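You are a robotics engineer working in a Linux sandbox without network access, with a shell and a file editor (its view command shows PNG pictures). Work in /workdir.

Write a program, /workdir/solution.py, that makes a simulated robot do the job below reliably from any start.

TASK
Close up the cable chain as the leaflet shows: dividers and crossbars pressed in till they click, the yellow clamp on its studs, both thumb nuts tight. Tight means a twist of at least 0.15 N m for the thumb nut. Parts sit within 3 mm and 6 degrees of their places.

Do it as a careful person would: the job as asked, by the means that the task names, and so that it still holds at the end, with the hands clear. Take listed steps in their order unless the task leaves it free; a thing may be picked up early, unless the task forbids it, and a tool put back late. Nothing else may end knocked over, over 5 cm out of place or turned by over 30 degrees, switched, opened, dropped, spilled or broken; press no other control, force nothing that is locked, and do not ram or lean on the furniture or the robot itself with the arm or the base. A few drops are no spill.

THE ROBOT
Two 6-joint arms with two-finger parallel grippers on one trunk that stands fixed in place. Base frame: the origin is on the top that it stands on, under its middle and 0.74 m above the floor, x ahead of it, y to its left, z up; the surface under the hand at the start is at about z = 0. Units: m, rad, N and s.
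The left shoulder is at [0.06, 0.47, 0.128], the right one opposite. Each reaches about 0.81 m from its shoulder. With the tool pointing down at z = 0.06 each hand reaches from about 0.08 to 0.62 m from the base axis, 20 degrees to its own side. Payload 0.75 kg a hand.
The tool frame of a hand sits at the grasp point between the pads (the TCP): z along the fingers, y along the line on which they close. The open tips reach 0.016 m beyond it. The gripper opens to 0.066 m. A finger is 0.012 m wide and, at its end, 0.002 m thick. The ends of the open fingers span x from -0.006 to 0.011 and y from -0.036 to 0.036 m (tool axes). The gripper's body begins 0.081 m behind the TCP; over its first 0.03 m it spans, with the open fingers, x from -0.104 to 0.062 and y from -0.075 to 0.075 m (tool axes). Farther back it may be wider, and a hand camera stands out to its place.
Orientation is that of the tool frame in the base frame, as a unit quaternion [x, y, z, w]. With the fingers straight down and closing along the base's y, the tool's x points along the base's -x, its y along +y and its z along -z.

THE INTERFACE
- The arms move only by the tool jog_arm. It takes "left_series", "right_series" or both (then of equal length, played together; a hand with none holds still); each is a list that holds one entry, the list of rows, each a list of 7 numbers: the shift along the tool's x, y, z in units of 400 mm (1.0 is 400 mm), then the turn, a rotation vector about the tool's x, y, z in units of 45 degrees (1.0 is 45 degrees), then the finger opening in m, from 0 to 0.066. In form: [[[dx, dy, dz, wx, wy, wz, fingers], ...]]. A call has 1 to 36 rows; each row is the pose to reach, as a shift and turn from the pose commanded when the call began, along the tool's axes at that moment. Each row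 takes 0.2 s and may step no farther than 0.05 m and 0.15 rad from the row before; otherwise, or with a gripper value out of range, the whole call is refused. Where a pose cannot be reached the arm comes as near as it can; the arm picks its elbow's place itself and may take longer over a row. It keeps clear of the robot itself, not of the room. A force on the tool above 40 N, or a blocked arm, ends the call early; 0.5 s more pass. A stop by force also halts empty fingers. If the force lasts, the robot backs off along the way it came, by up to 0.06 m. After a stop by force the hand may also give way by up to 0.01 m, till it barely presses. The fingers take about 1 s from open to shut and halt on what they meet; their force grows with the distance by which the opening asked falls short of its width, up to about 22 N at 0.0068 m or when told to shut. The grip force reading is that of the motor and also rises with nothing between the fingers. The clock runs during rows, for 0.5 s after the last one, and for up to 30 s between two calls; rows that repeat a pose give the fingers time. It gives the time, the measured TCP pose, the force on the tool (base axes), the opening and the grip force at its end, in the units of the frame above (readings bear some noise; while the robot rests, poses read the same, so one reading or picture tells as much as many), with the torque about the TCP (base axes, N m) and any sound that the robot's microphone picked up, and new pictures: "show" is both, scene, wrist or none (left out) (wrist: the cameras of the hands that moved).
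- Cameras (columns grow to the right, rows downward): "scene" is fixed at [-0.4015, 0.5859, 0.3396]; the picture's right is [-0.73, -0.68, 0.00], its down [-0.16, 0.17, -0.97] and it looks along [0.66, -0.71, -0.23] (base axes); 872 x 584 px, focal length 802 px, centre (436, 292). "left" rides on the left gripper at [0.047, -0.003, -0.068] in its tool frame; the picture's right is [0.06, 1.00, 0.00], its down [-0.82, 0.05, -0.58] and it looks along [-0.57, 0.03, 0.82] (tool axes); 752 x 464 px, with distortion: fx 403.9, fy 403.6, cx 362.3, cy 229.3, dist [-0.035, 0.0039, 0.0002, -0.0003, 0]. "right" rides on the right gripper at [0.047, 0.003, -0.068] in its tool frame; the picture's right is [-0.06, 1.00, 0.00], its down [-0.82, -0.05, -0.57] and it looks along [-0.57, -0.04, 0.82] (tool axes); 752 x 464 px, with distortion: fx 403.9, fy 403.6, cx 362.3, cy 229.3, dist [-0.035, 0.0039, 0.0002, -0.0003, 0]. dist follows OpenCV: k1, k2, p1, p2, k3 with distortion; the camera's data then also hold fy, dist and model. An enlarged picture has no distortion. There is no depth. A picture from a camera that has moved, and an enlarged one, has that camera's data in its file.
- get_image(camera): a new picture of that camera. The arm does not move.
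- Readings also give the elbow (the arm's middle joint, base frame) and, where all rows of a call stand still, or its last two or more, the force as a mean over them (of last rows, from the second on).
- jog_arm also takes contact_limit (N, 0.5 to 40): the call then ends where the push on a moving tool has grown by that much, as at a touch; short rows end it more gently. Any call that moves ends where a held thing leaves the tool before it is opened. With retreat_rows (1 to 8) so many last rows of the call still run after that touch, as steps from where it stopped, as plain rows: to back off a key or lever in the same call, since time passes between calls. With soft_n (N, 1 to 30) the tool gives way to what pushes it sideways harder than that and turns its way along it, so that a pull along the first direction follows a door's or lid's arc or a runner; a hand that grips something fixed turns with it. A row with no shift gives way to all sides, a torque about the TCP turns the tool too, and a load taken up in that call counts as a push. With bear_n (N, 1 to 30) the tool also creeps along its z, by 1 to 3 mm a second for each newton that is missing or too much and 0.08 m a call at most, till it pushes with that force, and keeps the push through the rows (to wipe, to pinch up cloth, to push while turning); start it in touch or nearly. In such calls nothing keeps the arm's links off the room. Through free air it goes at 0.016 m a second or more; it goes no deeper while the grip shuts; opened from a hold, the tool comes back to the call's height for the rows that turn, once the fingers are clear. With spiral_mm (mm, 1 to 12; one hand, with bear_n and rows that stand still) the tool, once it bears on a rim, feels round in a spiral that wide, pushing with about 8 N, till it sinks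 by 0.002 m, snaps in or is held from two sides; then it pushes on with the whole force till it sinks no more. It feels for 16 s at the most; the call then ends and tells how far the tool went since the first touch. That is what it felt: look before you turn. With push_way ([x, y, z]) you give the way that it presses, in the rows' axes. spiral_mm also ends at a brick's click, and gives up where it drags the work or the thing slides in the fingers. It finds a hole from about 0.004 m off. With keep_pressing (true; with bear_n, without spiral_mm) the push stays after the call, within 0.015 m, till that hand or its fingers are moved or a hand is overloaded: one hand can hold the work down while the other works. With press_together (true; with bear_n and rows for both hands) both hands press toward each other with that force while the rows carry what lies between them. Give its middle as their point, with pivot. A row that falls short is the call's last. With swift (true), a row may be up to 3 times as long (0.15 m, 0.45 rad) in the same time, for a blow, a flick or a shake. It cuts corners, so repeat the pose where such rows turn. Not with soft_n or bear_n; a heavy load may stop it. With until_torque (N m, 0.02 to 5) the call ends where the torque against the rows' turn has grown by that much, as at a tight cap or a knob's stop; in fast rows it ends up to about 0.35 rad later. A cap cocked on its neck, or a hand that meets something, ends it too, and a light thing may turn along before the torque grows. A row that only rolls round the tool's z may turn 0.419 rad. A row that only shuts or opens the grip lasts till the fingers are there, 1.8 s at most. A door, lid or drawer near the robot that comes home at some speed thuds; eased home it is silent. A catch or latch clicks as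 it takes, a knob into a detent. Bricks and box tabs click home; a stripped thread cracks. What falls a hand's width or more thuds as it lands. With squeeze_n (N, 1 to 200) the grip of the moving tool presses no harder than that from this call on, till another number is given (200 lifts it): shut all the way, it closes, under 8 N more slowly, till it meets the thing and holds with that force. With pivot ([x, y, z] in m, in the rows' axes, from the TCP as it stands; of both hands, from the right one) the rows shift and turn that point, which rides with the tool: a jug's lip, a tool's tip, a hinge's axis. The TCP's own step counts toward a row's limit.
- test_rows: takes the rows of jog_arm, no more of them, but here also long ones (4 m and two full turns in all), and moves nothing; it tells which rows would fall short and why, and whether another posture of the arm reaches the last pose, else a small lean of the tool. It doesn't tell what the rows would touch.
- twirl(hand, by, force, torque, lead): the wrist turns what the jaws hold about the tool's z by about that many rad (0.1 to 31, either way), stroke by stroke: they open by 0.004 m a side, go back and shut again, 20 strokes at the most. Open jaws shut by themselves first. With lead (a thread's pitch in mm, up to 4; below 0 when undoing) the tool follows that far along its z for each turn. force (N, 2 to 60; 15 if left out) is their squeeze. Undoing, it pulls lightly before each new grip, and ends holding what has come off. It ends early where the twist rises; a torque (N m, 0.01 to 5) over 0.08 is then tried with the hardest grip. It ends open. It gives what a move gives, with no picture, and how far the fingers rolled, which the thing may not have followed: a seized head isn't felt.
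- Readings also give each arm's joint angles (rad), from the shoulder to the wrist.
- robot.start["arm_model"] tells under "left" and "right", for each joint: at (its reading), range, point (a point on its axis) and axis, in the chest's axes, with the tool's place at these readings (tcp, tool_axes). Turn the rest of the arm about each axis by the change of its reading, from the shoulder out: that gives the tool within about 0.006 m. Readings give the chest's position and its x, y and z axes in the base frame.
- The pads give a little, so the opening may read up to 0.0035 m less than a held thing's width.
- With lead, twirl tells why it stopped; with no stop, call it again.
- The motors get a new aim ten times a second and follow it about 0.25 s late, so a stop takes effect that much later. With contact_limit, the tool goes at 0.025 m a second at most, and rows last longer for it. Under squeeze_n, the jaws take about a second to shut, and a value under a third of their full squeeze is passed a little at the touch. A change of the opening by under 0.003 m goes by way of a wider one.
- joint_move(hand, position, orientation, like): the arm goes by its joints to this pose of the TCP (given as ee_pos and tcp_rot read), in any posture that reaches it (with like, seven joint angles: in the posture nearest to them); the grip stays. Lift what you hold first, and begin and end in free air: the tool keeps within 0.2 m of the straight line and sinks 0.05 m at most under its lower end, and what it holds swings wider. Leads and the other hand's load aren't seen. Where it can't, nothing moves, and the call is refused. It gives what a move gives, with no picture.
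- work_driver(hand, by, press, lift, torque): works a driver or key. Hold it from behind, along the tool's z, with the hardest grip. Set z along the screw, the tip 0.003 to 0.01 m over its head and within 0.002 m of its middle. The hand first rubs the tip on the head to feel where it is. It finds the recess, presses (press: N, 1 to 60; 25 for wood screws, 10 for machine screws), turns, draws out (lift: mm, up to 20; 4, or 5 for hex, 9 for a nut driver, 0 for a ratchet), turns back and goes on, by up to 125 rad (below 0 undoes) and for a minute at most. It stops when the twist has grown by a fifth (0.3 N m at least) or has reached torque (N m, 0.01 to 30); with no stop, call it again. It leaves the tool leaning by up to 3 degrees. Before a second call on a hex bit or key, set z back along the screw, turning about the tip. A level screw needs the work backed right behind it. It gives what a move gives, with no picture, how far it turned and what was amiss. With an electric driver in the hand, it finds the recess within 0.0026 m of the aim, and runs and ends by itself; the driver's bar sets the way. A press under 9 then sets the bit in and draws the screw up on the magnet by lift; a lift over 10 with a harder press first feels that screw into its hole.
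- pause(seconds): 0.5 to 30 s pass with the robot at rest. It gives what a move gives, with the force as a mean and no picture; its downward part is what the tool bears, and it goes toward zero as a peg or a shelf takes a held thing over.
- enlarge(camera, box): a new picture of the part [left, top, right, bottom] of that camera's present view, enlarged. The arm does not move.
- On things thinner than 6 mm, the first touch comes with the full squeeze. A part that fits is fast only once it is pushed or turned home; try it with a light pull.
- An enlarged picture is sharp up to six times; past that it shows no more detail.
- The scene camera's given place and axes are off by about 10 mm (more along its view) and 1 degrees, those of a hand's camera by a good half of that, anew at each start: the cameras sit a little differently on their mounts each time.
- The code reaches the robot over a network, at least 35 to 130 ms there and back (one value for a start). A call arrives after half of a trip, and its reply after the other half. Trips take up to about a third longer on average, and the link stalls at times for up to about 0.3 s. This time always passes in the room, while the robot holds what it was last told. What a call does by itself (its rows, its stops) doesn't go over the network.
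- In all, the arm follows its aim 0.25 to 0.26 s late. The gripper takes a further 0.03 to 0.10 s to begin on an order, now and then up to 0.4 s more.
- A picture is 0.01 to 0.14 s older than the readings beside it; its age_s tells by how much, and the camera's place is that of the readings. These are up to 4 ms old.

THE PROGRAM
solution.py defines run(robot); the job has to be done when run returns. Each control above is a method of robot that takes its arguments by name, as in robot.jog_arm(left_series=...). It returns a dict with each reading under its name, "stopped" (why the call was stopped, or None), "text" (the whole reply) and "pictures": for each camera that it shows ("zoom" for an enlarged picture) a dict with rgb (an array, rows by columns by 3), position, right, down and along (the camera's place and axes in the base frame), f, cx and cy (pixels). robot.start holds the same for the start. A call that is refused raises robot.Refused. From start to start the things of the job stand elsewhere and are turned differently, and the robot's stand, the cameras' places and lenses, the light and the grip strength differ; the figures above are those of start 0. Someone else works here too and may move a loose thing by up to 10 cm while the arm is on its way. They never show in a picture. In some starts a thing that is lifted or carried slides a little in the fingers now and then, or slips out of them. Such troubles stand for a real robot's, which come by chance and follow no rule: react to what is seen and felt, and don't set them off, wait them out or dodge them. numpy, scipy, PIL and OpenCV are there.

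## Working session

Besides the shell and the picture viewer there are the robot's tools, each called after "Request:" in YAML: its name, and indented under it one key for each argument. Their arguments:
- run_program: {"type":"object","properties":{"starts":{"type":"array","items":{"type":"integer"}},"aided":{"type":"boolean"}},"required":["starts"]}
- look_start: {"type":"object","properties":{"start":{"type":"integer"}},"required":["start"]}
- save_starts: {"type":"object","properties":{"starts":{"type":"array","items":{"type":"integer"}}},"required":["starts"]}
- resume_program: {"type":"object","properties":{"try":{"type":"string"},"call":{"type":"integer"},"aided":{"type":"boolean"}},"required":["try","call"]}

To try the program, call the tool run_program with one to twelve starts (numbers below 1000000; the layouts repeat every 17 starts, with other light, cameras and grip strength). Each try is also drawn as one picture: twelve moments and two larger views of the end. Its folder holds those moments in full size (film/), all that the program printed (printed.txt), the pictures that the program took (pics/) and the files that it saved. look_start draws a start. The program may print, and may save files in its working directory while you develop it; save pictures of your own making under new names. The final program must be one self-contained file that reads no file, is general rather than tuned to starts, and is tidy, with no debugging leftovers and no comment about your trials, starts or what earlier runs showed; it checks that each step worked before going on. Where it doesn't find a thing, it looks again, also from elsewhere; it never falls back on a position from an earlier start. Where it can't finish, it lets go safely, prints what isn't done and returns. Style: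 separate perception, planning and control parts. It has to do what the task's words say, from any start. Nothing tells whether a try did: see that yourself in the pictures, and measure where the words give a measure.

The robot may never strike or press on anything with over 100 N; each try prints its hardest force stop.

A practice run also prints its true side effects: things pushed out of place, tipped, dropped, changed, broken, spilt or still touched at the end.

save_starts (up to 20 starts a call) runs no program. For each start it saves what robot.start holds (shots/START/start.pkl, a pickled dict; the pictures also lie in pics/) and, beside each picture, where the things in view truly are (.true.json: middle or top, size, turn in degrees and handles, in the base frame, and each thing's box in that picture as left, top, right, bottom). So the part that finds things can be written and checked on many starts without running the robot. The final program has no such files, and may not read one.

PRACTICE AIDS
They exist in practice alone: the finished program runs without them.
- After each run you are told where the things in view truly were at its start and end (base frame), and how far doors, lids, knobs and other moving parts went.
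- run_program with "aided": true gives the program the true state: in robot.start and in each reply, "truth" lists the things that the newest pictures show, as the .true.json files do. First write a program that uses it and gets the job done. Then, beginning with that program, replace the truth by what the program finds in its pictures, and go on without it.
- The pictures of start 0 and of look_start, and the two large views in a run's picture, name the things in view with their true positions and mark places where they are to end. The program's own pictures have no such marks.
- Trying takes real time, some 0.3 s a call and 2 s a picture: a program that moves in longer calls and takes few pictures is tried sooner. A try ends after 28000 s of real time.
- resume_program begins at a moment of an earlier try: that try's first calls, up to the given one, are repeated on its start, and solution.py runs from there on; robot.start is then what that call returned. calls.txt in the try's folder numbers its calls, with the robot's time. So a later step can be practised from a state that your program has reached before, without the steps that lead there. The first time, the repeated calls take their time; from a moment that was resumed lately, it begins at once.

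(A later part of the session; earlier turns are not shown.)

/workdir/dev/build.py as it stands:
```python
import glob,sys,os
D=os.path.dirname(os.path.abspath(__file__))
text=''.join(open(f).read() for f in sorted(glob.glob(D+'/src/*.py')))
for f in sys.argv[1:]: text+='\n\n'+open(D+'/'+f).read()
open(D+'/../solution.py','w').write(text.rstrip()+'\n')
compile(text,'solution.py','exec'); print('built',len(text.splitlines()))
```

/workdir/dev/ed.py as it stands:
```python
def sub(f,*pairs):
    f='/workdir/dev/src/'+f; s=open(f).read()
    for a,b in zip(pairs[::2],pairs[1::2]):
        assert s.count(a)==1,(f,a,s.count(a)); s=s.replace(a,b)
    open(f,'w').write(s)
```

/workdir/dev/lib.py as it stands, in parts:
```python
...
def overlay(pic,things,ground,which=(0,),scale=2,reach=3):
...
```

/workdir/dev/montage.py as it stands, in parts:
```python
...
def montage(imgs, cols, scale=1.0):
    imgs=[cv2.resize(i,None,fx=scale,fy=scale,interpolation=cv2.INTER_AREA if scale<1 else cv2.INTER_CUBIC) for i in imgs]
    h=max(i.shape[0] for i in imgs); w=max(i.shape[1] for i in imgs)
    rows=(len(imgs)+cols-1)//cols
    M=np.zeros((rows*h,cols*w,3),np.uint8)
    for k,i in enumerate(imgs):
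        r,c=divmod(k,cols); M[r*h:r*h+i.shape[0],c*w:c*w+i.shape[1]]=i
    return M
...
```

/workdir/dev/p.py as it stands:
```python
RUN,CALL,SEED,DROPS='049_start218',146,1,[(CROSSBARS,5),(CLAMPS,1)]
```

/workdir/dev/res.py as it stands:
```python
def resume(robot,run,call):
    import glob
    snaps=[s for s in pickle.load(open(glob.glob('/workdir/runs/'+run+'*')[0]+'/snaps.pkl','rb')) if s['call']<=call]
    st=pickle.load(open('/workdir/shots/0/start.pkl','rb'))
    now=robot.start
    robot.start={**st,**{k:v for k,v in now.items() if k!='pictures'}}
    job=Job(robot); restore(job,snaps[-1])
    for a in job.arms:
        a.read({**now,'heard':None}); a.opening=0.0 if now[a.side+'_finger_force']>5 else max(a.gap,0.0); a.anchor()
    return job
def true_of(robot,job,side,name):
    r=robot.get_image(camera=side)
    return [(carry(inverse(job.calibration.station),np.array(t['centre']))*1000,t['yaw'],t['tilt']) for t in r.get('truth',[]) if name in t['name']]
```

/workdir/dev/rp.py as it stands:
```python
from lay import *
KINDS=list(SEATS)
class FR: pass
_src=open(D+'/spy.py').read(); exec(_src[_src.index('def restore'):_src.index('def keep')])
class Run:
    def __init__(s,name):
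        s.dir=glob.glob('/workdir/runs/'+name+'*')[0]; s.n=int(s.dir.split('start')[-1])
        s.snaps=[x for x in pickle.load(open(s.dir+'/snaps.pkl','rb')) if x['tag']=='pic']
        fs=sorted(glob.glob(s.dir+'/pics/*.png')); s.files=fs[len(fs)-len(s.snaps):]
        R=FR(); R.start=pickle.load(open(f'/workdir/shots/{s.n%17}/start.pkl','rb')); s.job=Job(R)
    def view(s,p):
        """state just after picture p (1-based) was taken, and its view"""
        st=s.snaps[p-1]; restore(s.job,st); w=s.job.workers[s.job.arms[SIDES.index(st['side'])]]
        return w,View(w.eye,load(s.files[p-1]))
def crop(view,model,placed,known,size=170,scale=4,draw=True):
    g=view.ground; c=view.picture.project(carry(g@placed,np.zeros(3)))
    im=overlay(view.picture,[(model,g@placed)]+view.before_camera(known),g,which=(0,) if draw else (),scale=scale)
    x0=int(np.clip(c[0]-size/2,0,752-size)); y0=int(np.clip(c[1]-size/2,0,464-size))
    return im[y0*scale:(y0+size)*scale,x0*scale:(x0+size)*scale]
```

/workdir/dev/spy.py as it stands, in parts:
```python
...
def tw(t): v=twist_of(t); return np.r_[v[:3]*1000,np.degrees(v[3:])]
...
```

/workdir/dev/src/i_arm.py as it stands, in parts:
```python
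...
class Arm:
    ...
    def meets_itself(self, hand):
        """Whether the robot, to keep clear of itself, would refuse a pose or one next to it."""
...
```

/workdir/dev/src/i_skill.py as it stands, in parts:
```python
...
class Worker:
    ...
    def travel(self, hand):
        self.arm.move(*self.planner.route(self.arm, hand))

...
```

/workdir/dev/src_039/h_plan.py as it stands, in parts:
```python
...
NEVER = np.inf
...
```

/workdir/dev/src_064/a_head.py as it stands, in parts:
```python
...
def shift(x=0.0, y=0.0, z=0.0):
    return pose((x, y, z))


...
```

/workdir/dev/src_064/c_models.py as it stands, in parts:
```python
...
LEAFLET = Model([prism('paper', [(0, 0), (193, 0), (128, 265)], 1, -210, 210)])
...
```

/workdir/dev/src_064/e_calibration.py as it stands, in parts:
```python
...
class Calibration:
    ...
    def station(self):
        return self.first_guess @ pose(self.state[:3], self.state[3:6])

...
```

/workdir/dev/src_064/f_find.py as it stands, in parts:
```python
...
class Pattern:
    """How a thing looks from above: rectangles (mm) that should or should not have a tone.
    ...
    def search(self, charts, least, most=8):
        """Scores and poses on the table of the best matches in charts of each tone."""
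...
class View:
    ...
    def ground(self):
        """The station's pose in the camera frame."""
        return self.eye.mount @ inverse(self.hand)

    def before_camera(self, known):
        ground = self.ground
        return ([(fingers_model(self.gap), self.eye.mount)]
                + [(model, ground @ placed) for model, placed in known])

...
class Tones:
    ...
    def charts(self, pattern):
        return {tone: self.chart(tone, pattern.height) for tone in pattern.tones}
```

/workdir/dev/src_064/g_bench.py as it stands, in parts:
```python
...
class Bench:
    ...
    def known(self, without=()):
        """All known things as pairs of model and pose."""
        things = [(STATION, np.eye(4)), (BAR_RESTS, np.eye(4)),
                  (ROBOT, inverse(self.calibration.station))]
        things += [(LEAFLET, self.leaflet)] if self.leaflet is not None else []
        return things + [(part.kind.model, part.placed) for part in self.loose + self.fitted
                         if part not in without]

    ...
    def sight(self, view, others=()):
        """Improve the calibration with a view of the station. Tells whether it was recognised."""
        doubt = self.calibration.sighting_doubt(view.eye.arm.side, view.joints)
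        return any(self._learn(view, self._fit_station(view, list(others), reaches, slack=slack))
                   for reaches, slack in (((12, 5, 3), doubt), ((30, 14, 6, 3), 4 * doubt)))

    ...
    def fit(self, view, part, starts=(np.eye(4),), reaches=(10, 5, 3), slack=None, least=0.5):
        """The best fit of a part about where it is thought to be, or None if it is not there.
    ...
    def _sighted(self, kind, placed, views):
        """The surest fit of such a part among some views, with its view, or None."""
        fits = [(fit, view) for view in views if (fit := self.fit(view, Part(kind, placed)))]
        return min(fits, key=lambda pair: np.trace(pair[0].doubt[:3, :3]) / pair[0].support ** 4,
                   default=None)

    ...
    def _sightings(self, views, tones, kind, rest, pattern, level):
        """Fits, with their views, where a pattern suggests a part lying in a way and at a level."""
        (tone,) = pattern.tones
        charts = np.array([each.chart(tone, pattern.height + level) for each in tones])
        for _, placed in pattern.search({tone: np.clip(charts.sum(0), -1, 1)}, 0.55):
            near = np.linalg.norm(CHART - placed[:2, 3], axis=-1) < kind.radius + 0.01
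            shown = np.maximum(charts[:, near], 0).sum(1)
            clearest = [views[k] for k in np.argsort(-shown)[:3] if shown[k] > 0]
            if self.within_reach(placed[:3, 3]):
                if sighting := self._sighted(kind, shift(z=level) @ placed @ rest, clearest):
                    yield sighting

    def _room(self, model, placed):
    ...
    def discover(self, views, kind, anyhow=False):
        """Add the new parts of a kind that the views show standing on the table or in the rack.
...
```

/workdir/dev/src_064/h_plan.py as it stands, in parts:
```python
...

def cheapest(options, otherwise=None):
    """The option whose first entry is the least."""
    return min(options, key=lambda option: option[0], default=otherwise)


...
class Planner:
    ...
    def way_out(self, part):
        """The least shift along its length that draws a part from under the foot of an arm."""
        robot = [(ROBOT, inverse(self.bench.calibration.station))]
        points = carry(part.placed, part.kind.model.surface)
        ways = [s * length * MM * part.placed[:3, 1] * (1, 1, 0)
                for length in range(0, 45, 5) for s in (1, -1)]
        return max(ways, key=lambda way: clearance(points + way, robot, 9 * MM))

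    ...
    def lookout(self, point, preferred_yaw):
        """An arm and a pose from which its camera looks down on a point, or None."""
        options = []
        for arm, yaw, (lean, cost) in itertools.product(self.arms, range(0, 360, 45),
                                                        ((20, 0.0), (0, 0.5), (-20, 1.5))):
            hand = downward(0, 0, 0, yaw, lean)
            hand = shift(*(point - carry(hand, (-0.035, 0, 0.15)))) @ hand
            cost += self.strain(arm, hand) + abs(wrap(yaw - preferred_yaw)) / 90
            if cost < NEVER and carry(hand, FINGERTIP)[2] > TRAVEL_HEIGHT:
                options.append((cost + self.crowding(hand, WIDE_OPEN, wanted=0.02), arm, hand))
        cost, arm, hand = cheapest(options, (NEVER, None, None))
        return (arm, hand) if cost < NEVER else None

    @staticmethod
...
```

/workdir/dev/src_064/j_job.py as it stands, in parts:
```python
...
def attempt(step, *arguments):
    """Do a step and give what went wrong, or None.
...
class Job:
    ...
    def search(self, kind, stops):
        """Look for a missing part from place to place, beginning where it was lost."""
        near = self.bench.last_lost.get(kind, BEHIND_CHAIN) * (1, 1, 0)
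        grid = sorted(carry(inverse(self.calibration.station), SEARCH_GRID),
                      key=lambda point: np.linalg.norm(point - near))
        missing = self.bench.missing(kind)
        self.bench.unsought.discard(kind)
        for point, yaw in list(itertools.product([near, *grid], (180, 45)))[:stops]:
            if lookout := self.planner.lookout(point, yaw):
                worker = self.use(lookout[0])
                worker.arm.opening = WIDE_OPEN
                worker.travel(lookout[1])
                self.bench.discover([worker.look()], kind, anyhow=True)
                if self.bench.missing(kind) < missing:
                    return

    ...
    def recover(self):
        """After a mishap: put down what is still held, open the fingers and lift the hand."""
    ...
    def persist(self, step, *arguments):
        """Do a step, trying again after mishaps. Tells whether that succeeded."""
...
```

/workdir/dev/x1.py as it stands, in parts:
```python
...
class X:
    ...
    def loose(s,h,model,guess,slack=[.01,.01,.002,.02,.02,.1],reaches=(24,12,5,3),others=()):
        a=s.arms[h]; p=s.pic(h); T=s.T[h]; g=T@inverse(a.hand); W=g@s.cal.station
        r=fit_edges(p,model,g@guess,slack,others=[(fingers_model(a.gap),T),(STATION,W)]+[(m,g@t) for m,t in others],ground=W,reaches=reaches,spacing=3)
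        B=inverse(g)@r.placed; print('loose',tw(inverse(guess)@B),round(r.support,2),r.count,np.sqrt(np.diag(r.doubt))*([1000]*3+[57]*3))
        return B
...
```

```bash
cd /workdir/dev; ./tc.sh 065_start254 436 447 "sight" | cut -c1-170; grep -m1 "would meet" /workdir/runs/065_start254/trace.txt; python3 lg.py 065_start254 440 443 | cut -c1-600
cat > _e.py <<'E'
from ed import sub
sub('g_bench.py','''        """Fits, with their views, where a pattern suggests a part lying in a way and at a level."""
''','''        """Fits, with their views, where a pattern suggests a part lying in a way and at a level.

        A faint match, as of a part that is half hidden, has to be borne out by a close fit.
        """
''','''        for _, placed in pattern.search({tone: np.clip(charts.sum(0), -1, 1)}, 0.55):
''','''        for score, placed in pattern.search({tone: np.clip(charts.sum(0), -1, 1)}, 0.33):
''','''                if sighting := self._sighted(kind, shift(z=level) @ placed @ rest, clearest):
                    yield sighting
''','''                sighting = self._sighted(kind, shift(z=level) @ placed @ rest, clearest)
                if sighting and (score > 0.55 or sighting[0].support > 0.85):
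                    yield sighting
''')
E
python3 _e.py; cat lay.py | head -30
cat > t62.py <<'E'
from rp import *
import time
name=sys.argv[1]; kind=KINDS[int(sys.argv[2])]; R=Run(name)
_s=Pattern.search
def s(self,charts,least,most=8):
    r=_s(self,charts,least,most)
    if V: print('      ',[(round(float(a),2),tw(b)[[0,1,5]].round()) for a,b in r])
    return r
Pattern.search=s; V=len(sys.argv)>4
for p in map(int,sys.argv[3].split(',')):
    w,v=R.view(p); B=R.job.bench; B.sight(v); n=len(B.loose); t=time.process_time(); B.last_lost[kind]=np.zeros(3)
    B.discover([v],kind,True)
    print(p,'%.1fs'%(time.process_time()-t),[(tw(R.job.calibration.station@q.placed),round(B.fit(v,q).support,2),B.fit(v,q).count) for q in B.loose[n:]])
E
python3 t62.py 065_start254 1 59,60,61,62,71,72,73,74,75,76 v 2>&1 | cut -c1-220 | grep -v "^ *\[\]$"
```

```text
[437 616s p80] move l off [-1.1 1. 0.3] bias [ 2. 1. 0. -2. -1. 4.]
[440 628s p81] move l off [0.7 0.3 0.3] bias [ 2. 2. -0. 0. 0. 3.]
[442 632s p82] ! left hand out of reach, approached as far as the arm can: row 8 (row 8: the arm would meet the robot's body; short by 0.036 m and 0.0
[443 632s p82] MISHAP left arm is held up
[443 632s p82] RECOVER
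[446 635s p82] ===== crossbar [ 0. 90. 50.]
[446 635s p82] SEARCH crossbar [-233.3 239.9 2.8]
[447 643s p82] move l off [-0.5 -0.4 -0.2] bias [ 1. 0. 0. -2. 1. 1.]
[442 632s p82]    !  left hand out of reach, approached as far as the arm can: row 8 (row 8: the arm would meet the robot's body; short by 0.036 m and 0.052 rad)
440 l 11 [ 31.9  -3.5   3.3   2.1   9.8 -59.5  66. ] pos [105.5 146.  149.7] F [1.5, -8.0, 0.2] gap 0.0655 q [1.27, -0.17, 0.0, 2.05, 0.29, 1.12, 1.93]  []
441 get_image
442 l 12 [-258.6  289.6  -93.4   -5.3    2.7   -2.1   66. ] pos [100.  415.4 153.6] F [4.5, -4.4, 3.6] gap 0.0655 q [0.48, -0.96, 0.0, 2.53, 0.15, 1.71, 1.23]  []
443 joint_move
from lib import *
KN={'hose clamp':CLAMPS,'hose divider':DIVIDERS,'crossbar':CROSSBARS,'thumb nut':NUTS}
def alltruth(n):
    T={}
    for f in glob.glob(f'/workdir/shots/{n}/pics/*.true.json'):
        for t in json.load(open(f))['things']: T[t['name'],tuple(t['centre'])]=t
    return list(T.values())
def layout(n):
    truth=alltruth(n%17)
    d=np.array([t['centre'] for t in truth if 'divider' in t['name']]); W=shift(d[0,0]+.15,d[:,1].mean())
    return W,truth
if __name__=='__main__':
  for n in range(17):
    W,truth=layout(n); s='%d (%d,%d) '%(n,*(W[:2,3]*1000).round())
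    for x in truth:
        if 'divider' in x['name']: continue
        P=inverse(W)@shift(*x['centre'])@turn(z=x['yaw'])
        if 'leaf' in x['name']: P=P@turn(z=90)@shift(x=-.0965)
        s+=' %s(%d,%d,%d|%d%s)'%({'hose clamp':'C','crossbar':'B','thumb nut':'N'}.get(x['name'],'L'),*(P[:3,3]*1000).round(),round(heading(P)),'' if not x['tilt'] else ' t%d'%x['tilt'])
    print(s)
       [(0.44, array([-240.,  290.,   30.]))]
       [(0.41, array([-240.,  290.,   30.]))]
       [(0.38, array([-242.,  290.,   30.]))]
       [(0.48, array([-237.,  285.,   30.]))]
       [(0.46, array([-240.,  287.,   30.]))]
       [(0.44, array([-240.,  287.,   30.]))]
       [(0.39, array([-245.,  285.,   30.]))]
59 0.7s [(array([ 67.51, 367.45,   3.6 ,   0.65,   1.71,  24.27]), np.float64(0.97), np.int64(53))]
       [(0.43, array([-237.,  290.,   30.])), (0.42, array([-102.,  337.,    0.]))]
       [(0.4, array([-240.,  290.,   30.])), (0.38, array([-110.,  330.,    0.]))]
       [(0.39, array([-117.,  325.,    0.])), (0.38, array([-240.,  290.,   30.]))]
       [(0.46, array([-237.,  287.,   30.])), (0.43, array([-100.,  332.,    0.]))]
       [(0.45, array([-237.,  287.,   30.])), (0.4, array([-107.,  330.,    0.]))]
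       [(0.44, array([-115.,  322.,    0.])), (0.43, array([-240.,  285.,   30.]))]
       [(0.37, array([-242.,  285.,   30.]))]
60 1.0s [(array([ 69.42, 368.98,   3.05,   0.91,   1.53,  24.42]), np.float64(0.97), np.int64(49))]
       [(0.38, array([-232.,  292.,   20.]))]
       [(0.36, array([-232.,  290.,   20.]))]
       [(0.42, array([-235.,  285.,   30.]))]
       [(0.41, array([-235.,  282.,   30.]))]
       [(0.39, array([-235.,  280.,   30.]))]
       [(0.34, array([-237.,  272.,   30.]))]
61 1.9s []
       [(0.38, array([-235.,  292.,   20.])), (0.34, array([-252.,  285.,   50.]))]
       [(0.35, array([-240.,  287.,   30.]))]
       [(0.42, array([-232.,  287.,   20.])), (0.34, array([-252.,  277.,   60.]))]
       [(0.41, array([-237.,  282.,   30.]))]
       [(0.39, array([-237.,  280.,   30.])), (0.35, array([-255.,  272.,   60.]))]
       [(0.33, array([-237.,  270.,   30.]))]
62 0.8s [(array([ 67.32, 367.08,  11.94,   2.32,   2.03,  24.77]), np.float64(0.89), np.int64(31))]
       [(0.44, array([-237.,  290.,   30.]))]
       [(0.4, array([-235.,  292.,   20.]))]
       [(0.37, array([-240.,  290.,   30.]))]
       [(0.48, array([-237.,  287.,   30.]))]
       [(0.46, array([-237.,  287.,   30.]))]
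       [(0.44, array([-240.,  287.,   30.]))]
       [(0.38, array([-242.,  287.,   30.]))]
71 0.7s [(array([ 68.79, 368.47,   2.97,   0.28,   1.6 ,  24.17]), np.float64(1.0), np.int64(54))]
       [(0.43, array([-240.,  290.,   30.]))]
       [(0.4, array([-240.,  290.,   30.]))]
       [(0.37, array([-242.,  290.,   30.]))]
       [(0.47, array([-237.,  287.,   30.]))]
       [(0.45, array([-240.,  287.,   30.]))]
       [(0.43, array([-242.,  285.,   30.]))]
       [(0.38, array([-245.,  285.,   30.]))]
72 0.7s [(array([ 67.99, 368.67,   1.74,  -0.16,   1.74,  24.21]), np.float64(1.0), np.int64(50))]
       [(0.38, array([-232.,  292.,   20.]))]
       [(0.36, array([-232.,  290.,   20.]))]
       [(0.42, array([-235.,  285.,   30.]))]
       [(0.41, array([-235.,  282.,   30.]))]
       [(0.38, array([-235.,  280.,   30.]))]
       [(0.34, array([-237.,  272.,   30.]))]
73 1.9s []
       [(0.38, array([-235.,  292.,   20.])), (0.33, array([-255.,  282.,   60.]))]
       [(0.35, array([-240.,  287.,   30.]))]
       [(0.43, array([-237.,  285.,   30.]))]
       [(0.42, array([-237.,  282.,   30.]))]
       [(0.39, array([-237.,  280.,   30.])), (0.35, array([-255.,  272.,   60.]))]
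       [(0.34, array([-255.,  262.,   60.]))]
74 0.8s [(array([ 68.86, 363.12,  12.26, -10.4 ,  -4.3 ,  22.67]), np.float64(0.85), np.int64(84))]
       [(0.42, array([-240.,  295.,   30.]))]
       [(0.4, array([-240.,  297.,   30.]))]
       [(0.37, array([-240.,  302.,   30.]))]
       [(0.46, array([-237.,  292.,   30.]))]
       [(0.45, array([-237.,  295.,   30.]))]
       [(0.43, array([-237.,  300.,   30.]))]
       [(0.37, array([-240.,  307.,   30.]))]
75 0.7s [(array([ 68.81, 373.13,  12.24,   1.16,   0.63,  23.59]), np.float64(1.0), np.int64(51))]
       [(0.43, array([-240.,  292.,   30.]))]
       [(0.4, array([-240.,  297.,   30.]))]
       [(0.38, array([-240.,  300.,   30.]))]
       [(0.46, array([-237.,  292.,   30.]))]
       [(0.45, array([-237.,  295.,   30.]))]
       [(0.42, array([-240.,  297.,   30.]))]
       [(0.38, array([-240.,  307.,   30.]))]
76 0.7s [(array([ 68.13, 369.74,   2.07,  -1.14,  -1.39,  23.99]), np.float64(0.98), np.int64(54))]
```

```bash
cd /workdir/dev; cat > _e.py <<'E'
from ed import sub
sub('h_plan.py','''        cost, arm, hand = cheapest(options, (NEVER, None, None))
        return (arm, hand) if cost < NEVER else None
''','''        return next(((arm, hand) for cost, arm, hand in sorted(options, key=lambda each: each[0])
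                     if cost < NEVER and not arm.meets_itself(hand)), None)
''','''                for length in range(0, 45, 5) for s in (1, -1)]''','''                for length in range(0, 85, 5) for s in (1, -1)]''',
'''def cheapest(options, otherwise=None):
    """The option whose first entry is the least."""
    return min(options, key=lambda option: option[0], default=otherwise)''','''def cheapest(options):
    """The option whose first entry is the least."""
    return min(options, key=lambda option: option[0])''')
sub('j_job.py','''                worker.travel(lookout[1])
''','''                if attempt(worker.travel, lookout[1]):
                    self.recover()
''')
E
python3 _e.py; grep -n "cheapest(" src/*.py | cut -c1-140; cat x2.py; cat p.py; cat m1.py; cat t18.py
```

```text
src/h_plan.py:63:def cheapest(options):
src/h_plan.py:142:                    option = cheapest([option, (cost + narrowness + crowding, turned, margin)])
src/h_plan.py:160:                best = cheapest([best, (cost, place @ turned)])
src/h_plan.py:230:        return cheapest(options)[1], between, grip
src/h_plan.py:271:                best = cheapest([best, (cost, (arm, hand))])
src/h_plan.py:309:        return cheapest(options)[1:]
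src/h_plan.py:365:        way = [arm.hand, *cheapest(options)[1]]
def go(robot):
    t=robot.start['time_s']; run,call=('049_start217',310) if t>440 else ('049_start220',266)
    job=resume(robot,run,call)
    for seat in job.open_seats[CROSSBARS]: print(job.persist(job.fit_part,CROSSBARS,seat))
RUN,CALL,SEED,DROPS='049_start218',146,1,[(CROSSBARS,5),(CLAMPS,1)]
LIMIT=1900; SEARCH_STOPS=30
from lay import *
class FR: pass
Arm.meets_itself=lambda a,h:(q:=a.posture(h)) is not None and (q[2]>2.6 or q[2]>2.5 and clearance(carry(a.calibration.station@h,BODY),[(ROBOT,np.eye(4))],.1)<.025)
def setup(n):
    W,truth=layout(n); st=pickle.load(open(f'/workdir/shots/{n%17}/start.pkl','rb')); R=FR(); R.start=st
    cal=Calibration({h:Kinematics(st['arm_model'][h],st['chest position']) for h in SIDES}); cal.first_guess=W
    arms=[Arm(R,h,cal,Ear()) for h in SIDES]; B=Bench(cal)
    for x in truth:
        P=inverse(W)@shift(*x['centre'])@turn(z=x['yaw'])
        if 'leaf' in x['name']: B.leaflet=P@turn(z=90)@shift(x=-.0965); B.leaflet[2,3]=0
        else: B.loose.append(Part(KN[x['name']],P))
    return B,arms,Planner(B,arms)
def lean(H): return round(np.degrees(np.arcsin(H[2,0])))
if __name__=='__main__':
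  for n in map(int,sys.argv[1:]):
    B,arms,P=setup(n); s='%d '%n; t=time.time()
    for kind,seats in SEATS.items():
        if kind is DIVIDERS:
            for p,q in zip(B.of(kind),seats): p.placed=q; B.loose.remove(p); B.fitted.append(p)
            continue
        s+=' |'
        for seat in seats:
            for _ in range(3):
                parts=[p for p in B.loose if p.kind is kind]
                plan=P.delivery(parts,seat) if parts else None
                if not plan: s+=' NONE'; break
                H=plan.goal@inverse(plan.grip)
                s+=' %s%s%.1f%s%s'%(plan.arm.side[0],'' if plan.final else '~',plan.cost,'/l%d'%lean(H) if lean(H) else '','/m%d'%round(plan.margin*1000) if plan.margin<.005 else '')
                plan.part.placed=plan.goal
                if plan.final: B.loose.remove(plan.part); B.fitted.append(plan.part); break
            if kind is NUTS:
                a,h,st=P.strokes(seat[:3,3]+[0,0,.002]); s+=' (%s %d %d)'%(a.side[0],heading(h@DOWN),np.degrees(st))
    print(s,'t %.1f'%(time.time()-t))
```

```bash
cd /workdir/dev; cat > x3.py <<'E'
def go(robot):
    job=resume(robot,RUN,CALL)
    for kind in WHICH:
        for seat in job.open_seats[kind]: print(kind.name,job.persist(job.fit_part,kind,seat))
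E
echo "RUN,CALL,WHICH='065_start254',296,[CROSSBARS]" > p.py; python3 build.py spy.py res.py x3.py p.py; sed -n 294,298p /workdir/runs/065_start254/calls.txt
```

```text
built 2595
294 404.0 s jog_arm
295 404.8 s jog_arm
296 406.3 s jog_arm
297 411.9 s jog_arm
298 412.0 s get_image
```

Request:
resume_program:
  try: "065_start254"
  call: 289

```text
start 254: the program ran to its end; ended at 626 s after 226 calls; force stops 0; side effects: none; picture: runs/066_start254/film.png
truly, at the start (base frame, m): hose clamp middle [0.446, -0.299, 0.009], turned -160.0 degrees; hose divider middle [0.155, 0.185, 0.026], turned 0.0 degrees; hose divider middle [0.155, 0.141, 0.026], turned 0.0 degrees; hose divider middle [0.155, 0.097, 0.026], turned 0.0 degrees; hose divider middle [0.155, 0.053, 0.026], turned 0.0 degrees; hose divider middle [0.155, 0.009, 0.026], turned 0.0 degrees; hose divider middle [0.155, -0.035, 0.026], turned 0.0 degrees; crossbar middle [0.072, 0.318, 0.004], turned 24.0 degrees; crossbar middle [0.198, 0.408, 0.012], turned 0.0 degrees; crossbar middle [0.242, 0.403, 0.012], turned 1.0 degrees; crossbar middle [0.302, 0.408, 0.012], turned -1.0 degrees; crossbar middle [0.423, 0.367, 0.004], turned -13.0 degrees; thumb nut middle [0.37, -0.235, 0.008], turned 99.0 degrees; thumb nut middle [0.394, -0.027, 0.008], turned -125.0 degrees; cable chain leaflet middle [0.55, 0.009, 0.133], turned -89.0 degrees
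truly, at the end (base frame, m): hose clamp middle [0.446, -0.299, 0.009], turned -160.0 degrees; hose divider middle [0.322, 0.165, 0.023], turned -90.0 degrees; hose divider middle [0.288, 0.165, 0.023], turned 90.0 degrees; hose divider middle [0.288, -0.075, 0.023], turned -90.0 degrees; hose divider middle [0.322, 0.045, 0.023], turned -90.0 degrees; hose divider middle [0.288, 0.045, 0.023], turned 90.0 degrees; hose divider middle [0.322, -0.075, 0.023], turned -90.0 degrees; crossbar middle [0.305, 0.165, 0.05], turned -90.0 degrees; crossbar middle [0.305, 0.105, 0.05], turned -90.0 degrees; crossbar middle [0.305, 0.045, 0.05], turned 90.0 degrees; crossbar middle [0.305, -0.015, 0.05], turned -90.0 degrees; crossbar middle [0.305, -0.075, 0.05], turned 90.0 degrees; thumb nut middle [0.37, -0.235, 0.008], turned 99.0 degrees; thumb nut middle [0.394, -0.027, 0.008], turned -125.0 degrees; cable chain leaflet middle [0.55, 0.009, 0.133], turned -89.0 degrees
left arm stopped in row 29 (left hand): the held thing left the tool; the commanded pose is now the measured one
a crossbar is not where it was
missed the crossbar
crossbar True
left arm is held up
crossbar True
calls 226 pics 25 cpu 61
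```

```bash
cd /workdir/dev; grep -v "sight\|move \|aim\|sink\|self-coll" /workdir/runs/066_start254/trace.txt | tr -s ' ' | cut -c1-170
```

```text
[2 400s p0] ===== crossbar [ 0. 30. 50.]
[73 435s p1] fit crossbar 0.80 304 at [-106.5 332.8 11.1] change [-0.7 0.4 4.9 0.4 2. 0.2]
[75 441s p2] fit crossbar 0.77 271 at [-106.6 332.9 11. ] change [-0.1 0.1 -0.1 0. 0.3 0.1]
[82 451s p2] inspect
[84 453s p3] fit crossbar 0.79 271 at [-94.1 352.3 11.2] change [ 0. -2.2 0.2 0.1 -0.3 0.4]
[98 453s p3] approach left cost 2.4 margin 6 final True part [-94.1 352.3 11.2] hold [-0. 24. -5.] yaw 90>180 lean -20
[100 459s p4] fit crossbar 0.99 180 at [-92.8 353.1 11.1] change [ 1.3 0.8 -0.1 -0.1 -1. -0.1]
[102 461s p5] fit crossbar 0.93 282 at [-92.8 352.3 11.6] change [-0. -0.8 0.5 -0. -0.5 0.1]
[106 466s p5] picked gap 20.8 [-0.6 -0. 1.5 0. 0. -0. ]
[107 473s p5] ! stopped in row 29 (left hand): the held thing left the tool; the commanded pose is now the thud
[108 474s p5] MISHAP left arm stopped in row 29 (left hand): the held thing left the tool; the commanded pose is now the measured one
[108 474s p5] RECOVER
[111 476s p5] ===== crossbar [ 0. 30. 50.]
[111 476s p5] SEARCH crossbar [-25.8 152.7 91.6]
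[113 482s p6] found crossbar [-149.4 224.9 3.8 1.1 -1.4 3.2] tilt 2
[113 482s p6] found crossbar [-232.5 240.2 3.5 -0.2 -1. 24. ] tilt 1
[114 482s p6] approach left cost 1.0 margin 6 final True part [-149.4 224.9 3.8] hold [-0. 24. -5.] yaw -87>0 lean 0
[116 488s p7] fit crossbar 0.99 227 at [-149.6 224. 1.8] change [-0.3 -0.9 -2.1 -2.5 1.5 0.7]
[118 490s p8] fit crossbar NONE at [-149.6 224. 1.8]
[118 490s p8] MISHAP a crossbar is not where it was
[118 490s p8] RECOVER
[122 500s p8] ===== crossbar [ 0. 30. 50.]
[122 500s p8] SEARCH crossbar [-149.6 224. 1.8]
[125 505s p9] found crossbar [-108. 189.1 9.2 4.5 -27.3 3.6] tilt 28
[128 505s p9] approach left cost 0.7 margin 6 final True part [-108. 189.1 9.2] hold [-0. 24. -5.] yaw -85>0 lean 0
[130 514s p10] fit crossbar 0.56 136 at [-107.8 191.2 4.6] change [-1.9 1.7 -4.4 -0.1 3.4 0.5]
[132 516s p11] fit crossbar 0.56 115 at [-109.5 190.6 6.6] change [-0.7 -0.3 2.5 4. 2.3 0.6]
[135 520s p11] MISHAP missed the crossbar
[135 520s p11] RECOVER
[139 524s p11] ===== crossbar [ 0. 30. 50.]
[144 524s p11] approach left cost 1.0 margin 6 final True part [-109.5 190.6 6.6] hold [-0. 24. -5.] yaw -79>180 lean 10
[146 526s p12] fit crossbar 0.73 222 at [-101.5 188.8 4.3] change [ 6.4 -3. -4.7 -8. 24. -6.4]
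[149 526s p12] approach left cost 0.3 margin 6 final True part [-101.5 188.8 4.3] hold [-0. 24. -5.] yaw -91>0 lean 0
[151 529s p13] fit crossbar 0.99 226 at [-101.4 187.9 2.5] change [ 0.2 -0.9 -1.8 -0.9 -1.9 0.1]
[153 532s p14] fit crossbar 0.96 324 at [-101.4 188.4 3.4] change [ 0. 0.5 1. 0.5 0.2 -0. ]
[157 536s p14] picked gap 20.8 [-0.1 0. 1.8 0. 0.2 0. ]
[159 541s p15] fit crossbar 0.91 327 at [-0.4 28.7 83.8] change [-0.1 -0.1 0.5 0.5 -0.3 -0.1]
[161 542s p16] fit crossbar 0.92 335 at [-0.6 29.8 62.3] change [-0. -0.1 0.7 -1.1 0.3 -0. ]
[164 546s p16] release
[167 549s p16] inspect
[169 550s p17] fit crossbar 0.99 269 at [ 0.3 30.2 51.3] change [-0.2 -1.1 -0.4 0.1 0.4 0. ]
[169 550s p17] press_on
[173 555s p17] ! heard: snap
[174 557s p17] ===== crossbar [ 0. 90. 50.]
[177 557s p17] approach left cost 2.1 margin 6 final True part [-232.5 240.2 3.5] hold [-0. 24. -5.] yaw 114>0 lean 0
[180 567s p18] fit crossbar 0.97 198 at [-234.1 241.4 3.3] change [-0.9 1.7 -0.2 0.7 1.6 -0.2]
[182 569s p19] fit crossbar 0.73 283 at [-234. 240.2 4. ] change [-0.4 -1.1 0.7 -0.5 4.9 0. ]
[185 572s p19] way out [ 8.1 -18.3 0. ]
[187 579s p19] ! left hand out of reach, approached as far as the arm can: row 21 (row 21: the arm would meet the robot's body; short by 0.004 m and 0.157 rad)
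[188 580s p19] MISHAP left arm is held up
[188 580s p19] RECOVER
[188 580s p19] lay_down
[190 586s p20] fit crossbar 0.79 304 at [-149.2 -87.1 35.6] change [-0.2 -1.2 0.1 -0.3 3. -0.3]
[192 589s p20] release
[199 596s p20] ===== crossbar [ 0. 90. 50.]
[199 596s p20] approach left cost 1.0 margin 6 final True part [-150.2 -87.6 15.5] hold [-0. 24. -5.] yaw -0>0 lean 0
[201 597s p21] fit crossbar 0.64 178 at [-150.1 -86.8 15.3] change [ 0.8 -0.1 -0.2 -0. 0.6 0.1]
[203 600s p22] fit crossbar 0.61 252 at [-150.2 -86.8 15.3] change [ 0. 0.1 -0.1 -0. -0. -0. ]
[207 605s p22] picked gap 20.8 [0.1 0. 1.1 0. 0.1 0. ]
[209 608s p23] fit crossbar 0.92 336 at [ 0.5 89.2 83.3] change [-0. 0.2 0.2 0.1 -0.5 0. ]
[211 609s p24] fit crossbar 0.93 337 at [ 0.5 90.2 63.2] change [-0. 0. 0.1 -0. 0.3 0. ]
[215 613s p24] release
[218 616s p24] inspect
[220 618s p25] fit crossbar 0.99 262 at [-0.3 90.1 51.4] change [-0.2 -0.4 -0.1 -0.9 1. -0. ]
[220 618s p25] press_on
[225 624s p25] ! heard: snap
```

Request:
resume_program:
  try: "065_start254"
  call: 296

```text
start 254: the program ran to its end; ended at 1402 s after 363 calls; force stops 0; side effects: none; picture: runs/067_start254/film.png
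truly, at the start (base frame, m): hose clamp middle [0.446, -0.299, 0.009], turned -160.0 degrees; hose divider middle [0.155, 0.185, 0.026], turned 0.0 degrees; hose divider middle [0.155, 0.141, 0.026], turned 0.0 degrees; hose divider middle [0.155, 0.097, 0.026], turned 0.0 degrees; hose divider middle [0.155, 0.053, 0.026], turned 0.0 degrees; hose divider middle [0.155, 0.009, 0.026], turned 0.0 degrees; hose divider middle [0.155, -0.035, 0.026], turned 0.0 degrees; crossbar middle [0.072, 0.318, 0.004], turned 24.0 degrees; crossbar middle [0.198, 0.408, 0.012], turned 0.0 degrees; crossbar middle [0.242, 0.403, 0.012], turned 1.0 degrees; crossbar middle [0.302, 0.408, 0.012], turned -1.0 degrees; crossbar middle [0.423, 0.367, 0.004], turned -13.0 degrees; thumb nut middle [0.37, -0.235, 0.008], turned 99.0 degrees; thumb nut middle [0.394, -0.027, 0.008], turned -125.0 degrees; cable chain leaflet middle [0.55, 0.009, 0.133], turned -89.0 degrees
truly, at the end (base frame, m): hose clamp middle [0.446, -0.299, 0.009], turned -160.0 degrees; hose divider middle [0.322, 0.165, 0.023], turned -90.0 degrees; hose divider middle [0.288, 0.165, 0.023], turned 90.0 degrees; hose divider middle [0.288, -0.075, 0.023], turned -90.0 degrees; hose divider middle [0.322, 0.045, 0.023], turned -90.0 degrees; hose divider middle [0.288, 0.045, 0.023], turned 90.0 degrees; hose divider middle [0.322, -0.075, 0.023], turned -90.0 degrees; crossbar middle [0.067, 0.372, 0.004], turned 24.0 degrees; crossbar middle [0.305, 0.105, 0.05], turned -90.0 degrees; crossbar middle [0.305, 0.045, 0.05], turned 90.0 degrees; crossbar middle [0.305, -0.015, 0.05], turned -90.0 degrees; crossbar middle [0.305, -0.075, 0.05], turned 90.0 degrees; thumb nut middle [0.37, -0.235, 0.008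], turned 99.0 degrees; thumb nut middle [0.394, -0.027, 0.008], turned -125.0 degrees; cable chain leaflet middle [0.55, 0.009, 0.133], turned -89.0 degrees
crossbar True
a crossbar is not where it was
a crossbar is not where it was
a crossbar is not where it was
a crossbar is not where it was
a crossbar is not where it was
a crossbar is not where it was
a crossbar is not where it was


crossbar False
calls 363 pics 108 cpu 357
```

```bash
cd /workdir/dev; grep -v "sight\|move \|aim\|sink\|self-coll" /workdir/runs/067_start254/trace.txt | tr -s ' ' | cut -c1-170 | head -50
```

```text
[2 408s p0] ===== crossbar [ 0. 30. 50.]
[73 444s p1] fit crossbar 0.79 281 at [-106.8 332.9 11. ] change [-1. 0.5 4.8 0.4 2.1 0.2]
[75 450s p2] fit crossbar 0.81 296 at [-106.5 332.8 11.1] change [ 0.3 -0.1 0.1 0.2 -0.3 0.1]
[82 460s p2] inspect
[84 462s p3] fit crossbar 0.70 196 at [-82.2 332.7 11.1] change [-0.8 -0.1 -0. -0.1 -0.3 0.1]
[86 462s p3] approach left cost 1.0 margin 6 final True part [-82.2 332.7 11.1] hold [-0. 24. -5.] yaw 90>0 lean 0
[88 467s p4] fit crossbar 0.80 222 at [-82. 332.4 11. ] change [ 0.2 -0.3 -0.1 1.6 -0.5 -0. ]
[90 469s p5] fit crossbar 0.76 318 at [-82.1 333.4 11.3] change [-0.1 1. 0.3 -1.3 -0.8 0. ]
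[94 474s p5] picked gap 20.8 [0.2 0. 1.5 0. 0.2 0. ]
[96 479s p6] fit crossbar 0.90 305 at [-0.9 30.5 83.8] change [-0.1 0.1 0.4 0.3 -0.2 -0.1]
[98 480s p7] fit crossbar 0.94 345 at [ 0.5 29.8 63. ] change [-0. 0.1 0.2 -0.4 -0. -0. ]
[101 484s p7] release
[104 487s p7] inspect
[106 488s p8] fit crossbar 0.99 270 at [-0.3 30.2 51.4] change [-0.3 -0.2 -0.3 -0.4 0.7 0.1]
[106 488s p8] press_on
[111 494s p8] ! heard: snap
[112 495s p8] ===== crossbar [ 0. 90. 50.]
[112 495s p8] SEARCH crossbar [ 85. -80. 0.]
[114 504s p9] found crossbar [ 145.8 -155.9 39.7 -29.8 -103. 25.2] tilt 106
[114 504s p9] approach left cost 0.1 margin 6 final False part [ 145.8 -155.9 39.7] hold [ 3. 34. -0.] OVERTURNED
[116 526s p10] fit crossbar NONE at [ 145.8 -155.9 39.7]
[116 526s p10] MISHAP a crossbar is not where it was
[116 526s p10] RECOVER
[119 529s p10] ===== crossbar [ 0. 90. 50.]
[119 529s p10] SEARCH crossbar [ 145.8 -155.9 39.7]
[124 548s p12] found crossbar [ 174.9 -274.1 56.6 -90.8 20.3 20.3] tilt 92
[124 548s p12] approach right cost 0.7 margin 6 final False part [ 174.9 -274.1 56.6] hold [ 3. -34. -0.] OVERTURNED
[126 569s p13] fit crossbar 0.55 69 at [ 181. -274.8 69.9] change [ -0.3 -14.6 -1.3 1.8 0. 1.3]
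[126 569s p13] approach right cost 0.6 margin 6 final False part [ 181. -274.8 69.9] hold [ 3. -34. -0.] OVERTURNED
[128 584s p14] fit crossbar 0.56 70 at [ 185.7 -274.9 78.9] change [ 0.1 -10.2 -0.2 0.1 -2.3 1. ]
[128 584s p14] approach right cost 0.6 margin 6 final False part [ 185.7 -274.9 78.9] hold [ 3. -34. -0.] OVERTURNED
[130 599s p15] fit crossbar 0.56 70 at [ 191.6 -274. 91.6] change [ -0.7 -14. 0.7 0.1 -6.7 1.4]
[130 599s p15] approach right cost 0.6 margin 6 final False part [ 191.6 -274. 91.6] hold [ 3. 34. -0.] OVERTURNED
[132 613s p16] fit crossbar NONE at [ 191.6 -274. 91.6]
[132 613s p16] MISHAP a crossbar is not where it was
[132 613s p16] RECOVER
[135 616s p16] ===== crossbar [ 0. 90. 50.]
[135 616s p16] SEARCH crossbar [ 191.6 -274. 91.6]
[194 788s p43] found crossbar [ 145.8 -169.8 11.6 30.3 -12.4 -171.5] tilt 22
[195 802s p43] approach right cost 7.4 margin 3 final False part [ 145.8 -169.8 11.6] hold [ 0. 40. -3.] yaw 94>0 lean 0
[197 805s p44] fit crossbar NONE at [ 145.8 -169.8 11.6]
[197 805s p44] MISHAP a crossbar is not where it was
[197 805s p44] RECOVER
[201 809s p44] ===== crossbar [ 0. 90. 50.]
[201 809s p44] SEARCH crossbar [ 145.8 -169.8 11.6]
[239 935s p61] found crossbar [ 156.8 -124.5 53.1 -99.1 61.1 -57.9] tilt 109
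[240 956s p61] approach right cost 1.9 margin 6 final False part [ 156.8 -124.5 53.1] hold [-0. 34. 3.] OVERTURNED
[242 960s p62] fit crossbar NONE at [ 156.8 -124.5 53.1]
[242 960s p62] MISHAP a crossbar is not where it was
[242 960s p62] RECOVER
```

```bash
cd /workdir/dev; grep "found\|survey" /workdir/runs/067_start254/trace.txt /workdir/runs/065_start254/trace.txt | tr -s ' ' | cut -c1-200; cat > t63.py <<'E'
from rp import *
name=sys.argv[1]; kind=KINDS[int(sys.argv[2])]; R=Run(name); ims=[]
for p in map(int,sys.argv[3].split(',')):
    w,v=R.view(p); B=R.job.bench; B.sight(v); n=len(B.loose); B.last_lost[kind]=np.zeros(3)
    B.discover([v],kind,True); new=B.loose[n:]
    print(p,[(tw(q.placed),(f:=B.fit(v,q)) and (round(f.support,2),int(f.count))) for q in new])
    things=[(q.kind.model,v.ground@q.placed) for q in new]+[(LEAFLET,v.ground@B.leaflet)]
    ims.append(overlay(v.picture,things+v.before_camera([k for k in B.known(new) if k[0] is not LEAFLET]),v.ground,which=range(len(things)),scale=1))
cv2.imwrite('/tmp/m.png',montage(ims,2))
E
python3 t63.py 067_start254 1 9,12,43,61
```

```text
/workdir/runs/067_start254/trace.txt:[114 504s p9] found crossbar [ 145.8 -155.9 39.7 -29.8 -103. 25.2] tilt 106
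/workdir/runs/067_start254/trace.txt:[124 548s p12] found crossbar [ 174.9 -274.1 56.6 -90.8 20.3 20.3] tilt 92
/workdir/runs/067_start254/trace.txt:[194 788s p43] found crossbar [ 145.8 -169.8 11.6 30.3 -12.4 -171.5] tilt 22
/workdir/runs/067_start254/trace.txt:[239 935s p61] found crossbar [ 156.8 -124.5 53.1 -99.1 61.1 -57.9] tilt 109
/workdir/runs/067_start254/trace.txt:[273 1056s p74] found crossbar [ 146.1 -165.5 12.3 32.9 -11.5 -171. ] tilt 23
/workdir/runs/067_start254/trace.txt:[318 1216s p92] found crossbar [ 156.8 -126.1 52.8 -99.1 61.2 -57.4] tilt 109
/workdir/runs/067_start254/trace.txt:[350 1334s p104] found crossbar [ 165.1 -120.6 51.8 -54. -126.5 -109.5] tilt 103
/workdir/runs/065_start254/trace.txt:[29 65s p12] survey [306.3 73.8 -0.5 -0. -0. 0.1] [0, 0, 0, 0] leaflet [152.5 -67.5 0. 0. 0. 2. ] 
9 [(array([ 148.47, -154.49,   24.94,    7.61,   80.14,   13.47]), (np.float64(0.66), 144))]
12 [(array([ 175.05, -274.17,   56.64,  -91.8 ,   18.96,   19.04]), (np.float64(1.0), 70))]
43 [(array([ 145.77, -169.8 ,   11.7 ,   29.92,  -12.43, -171.6 ]), None)]
61 [(array([ 156.85, -124.59,   53.11,  -99.19,   60.97,  -57.67]), (np.float64(1.0), 28))]
```

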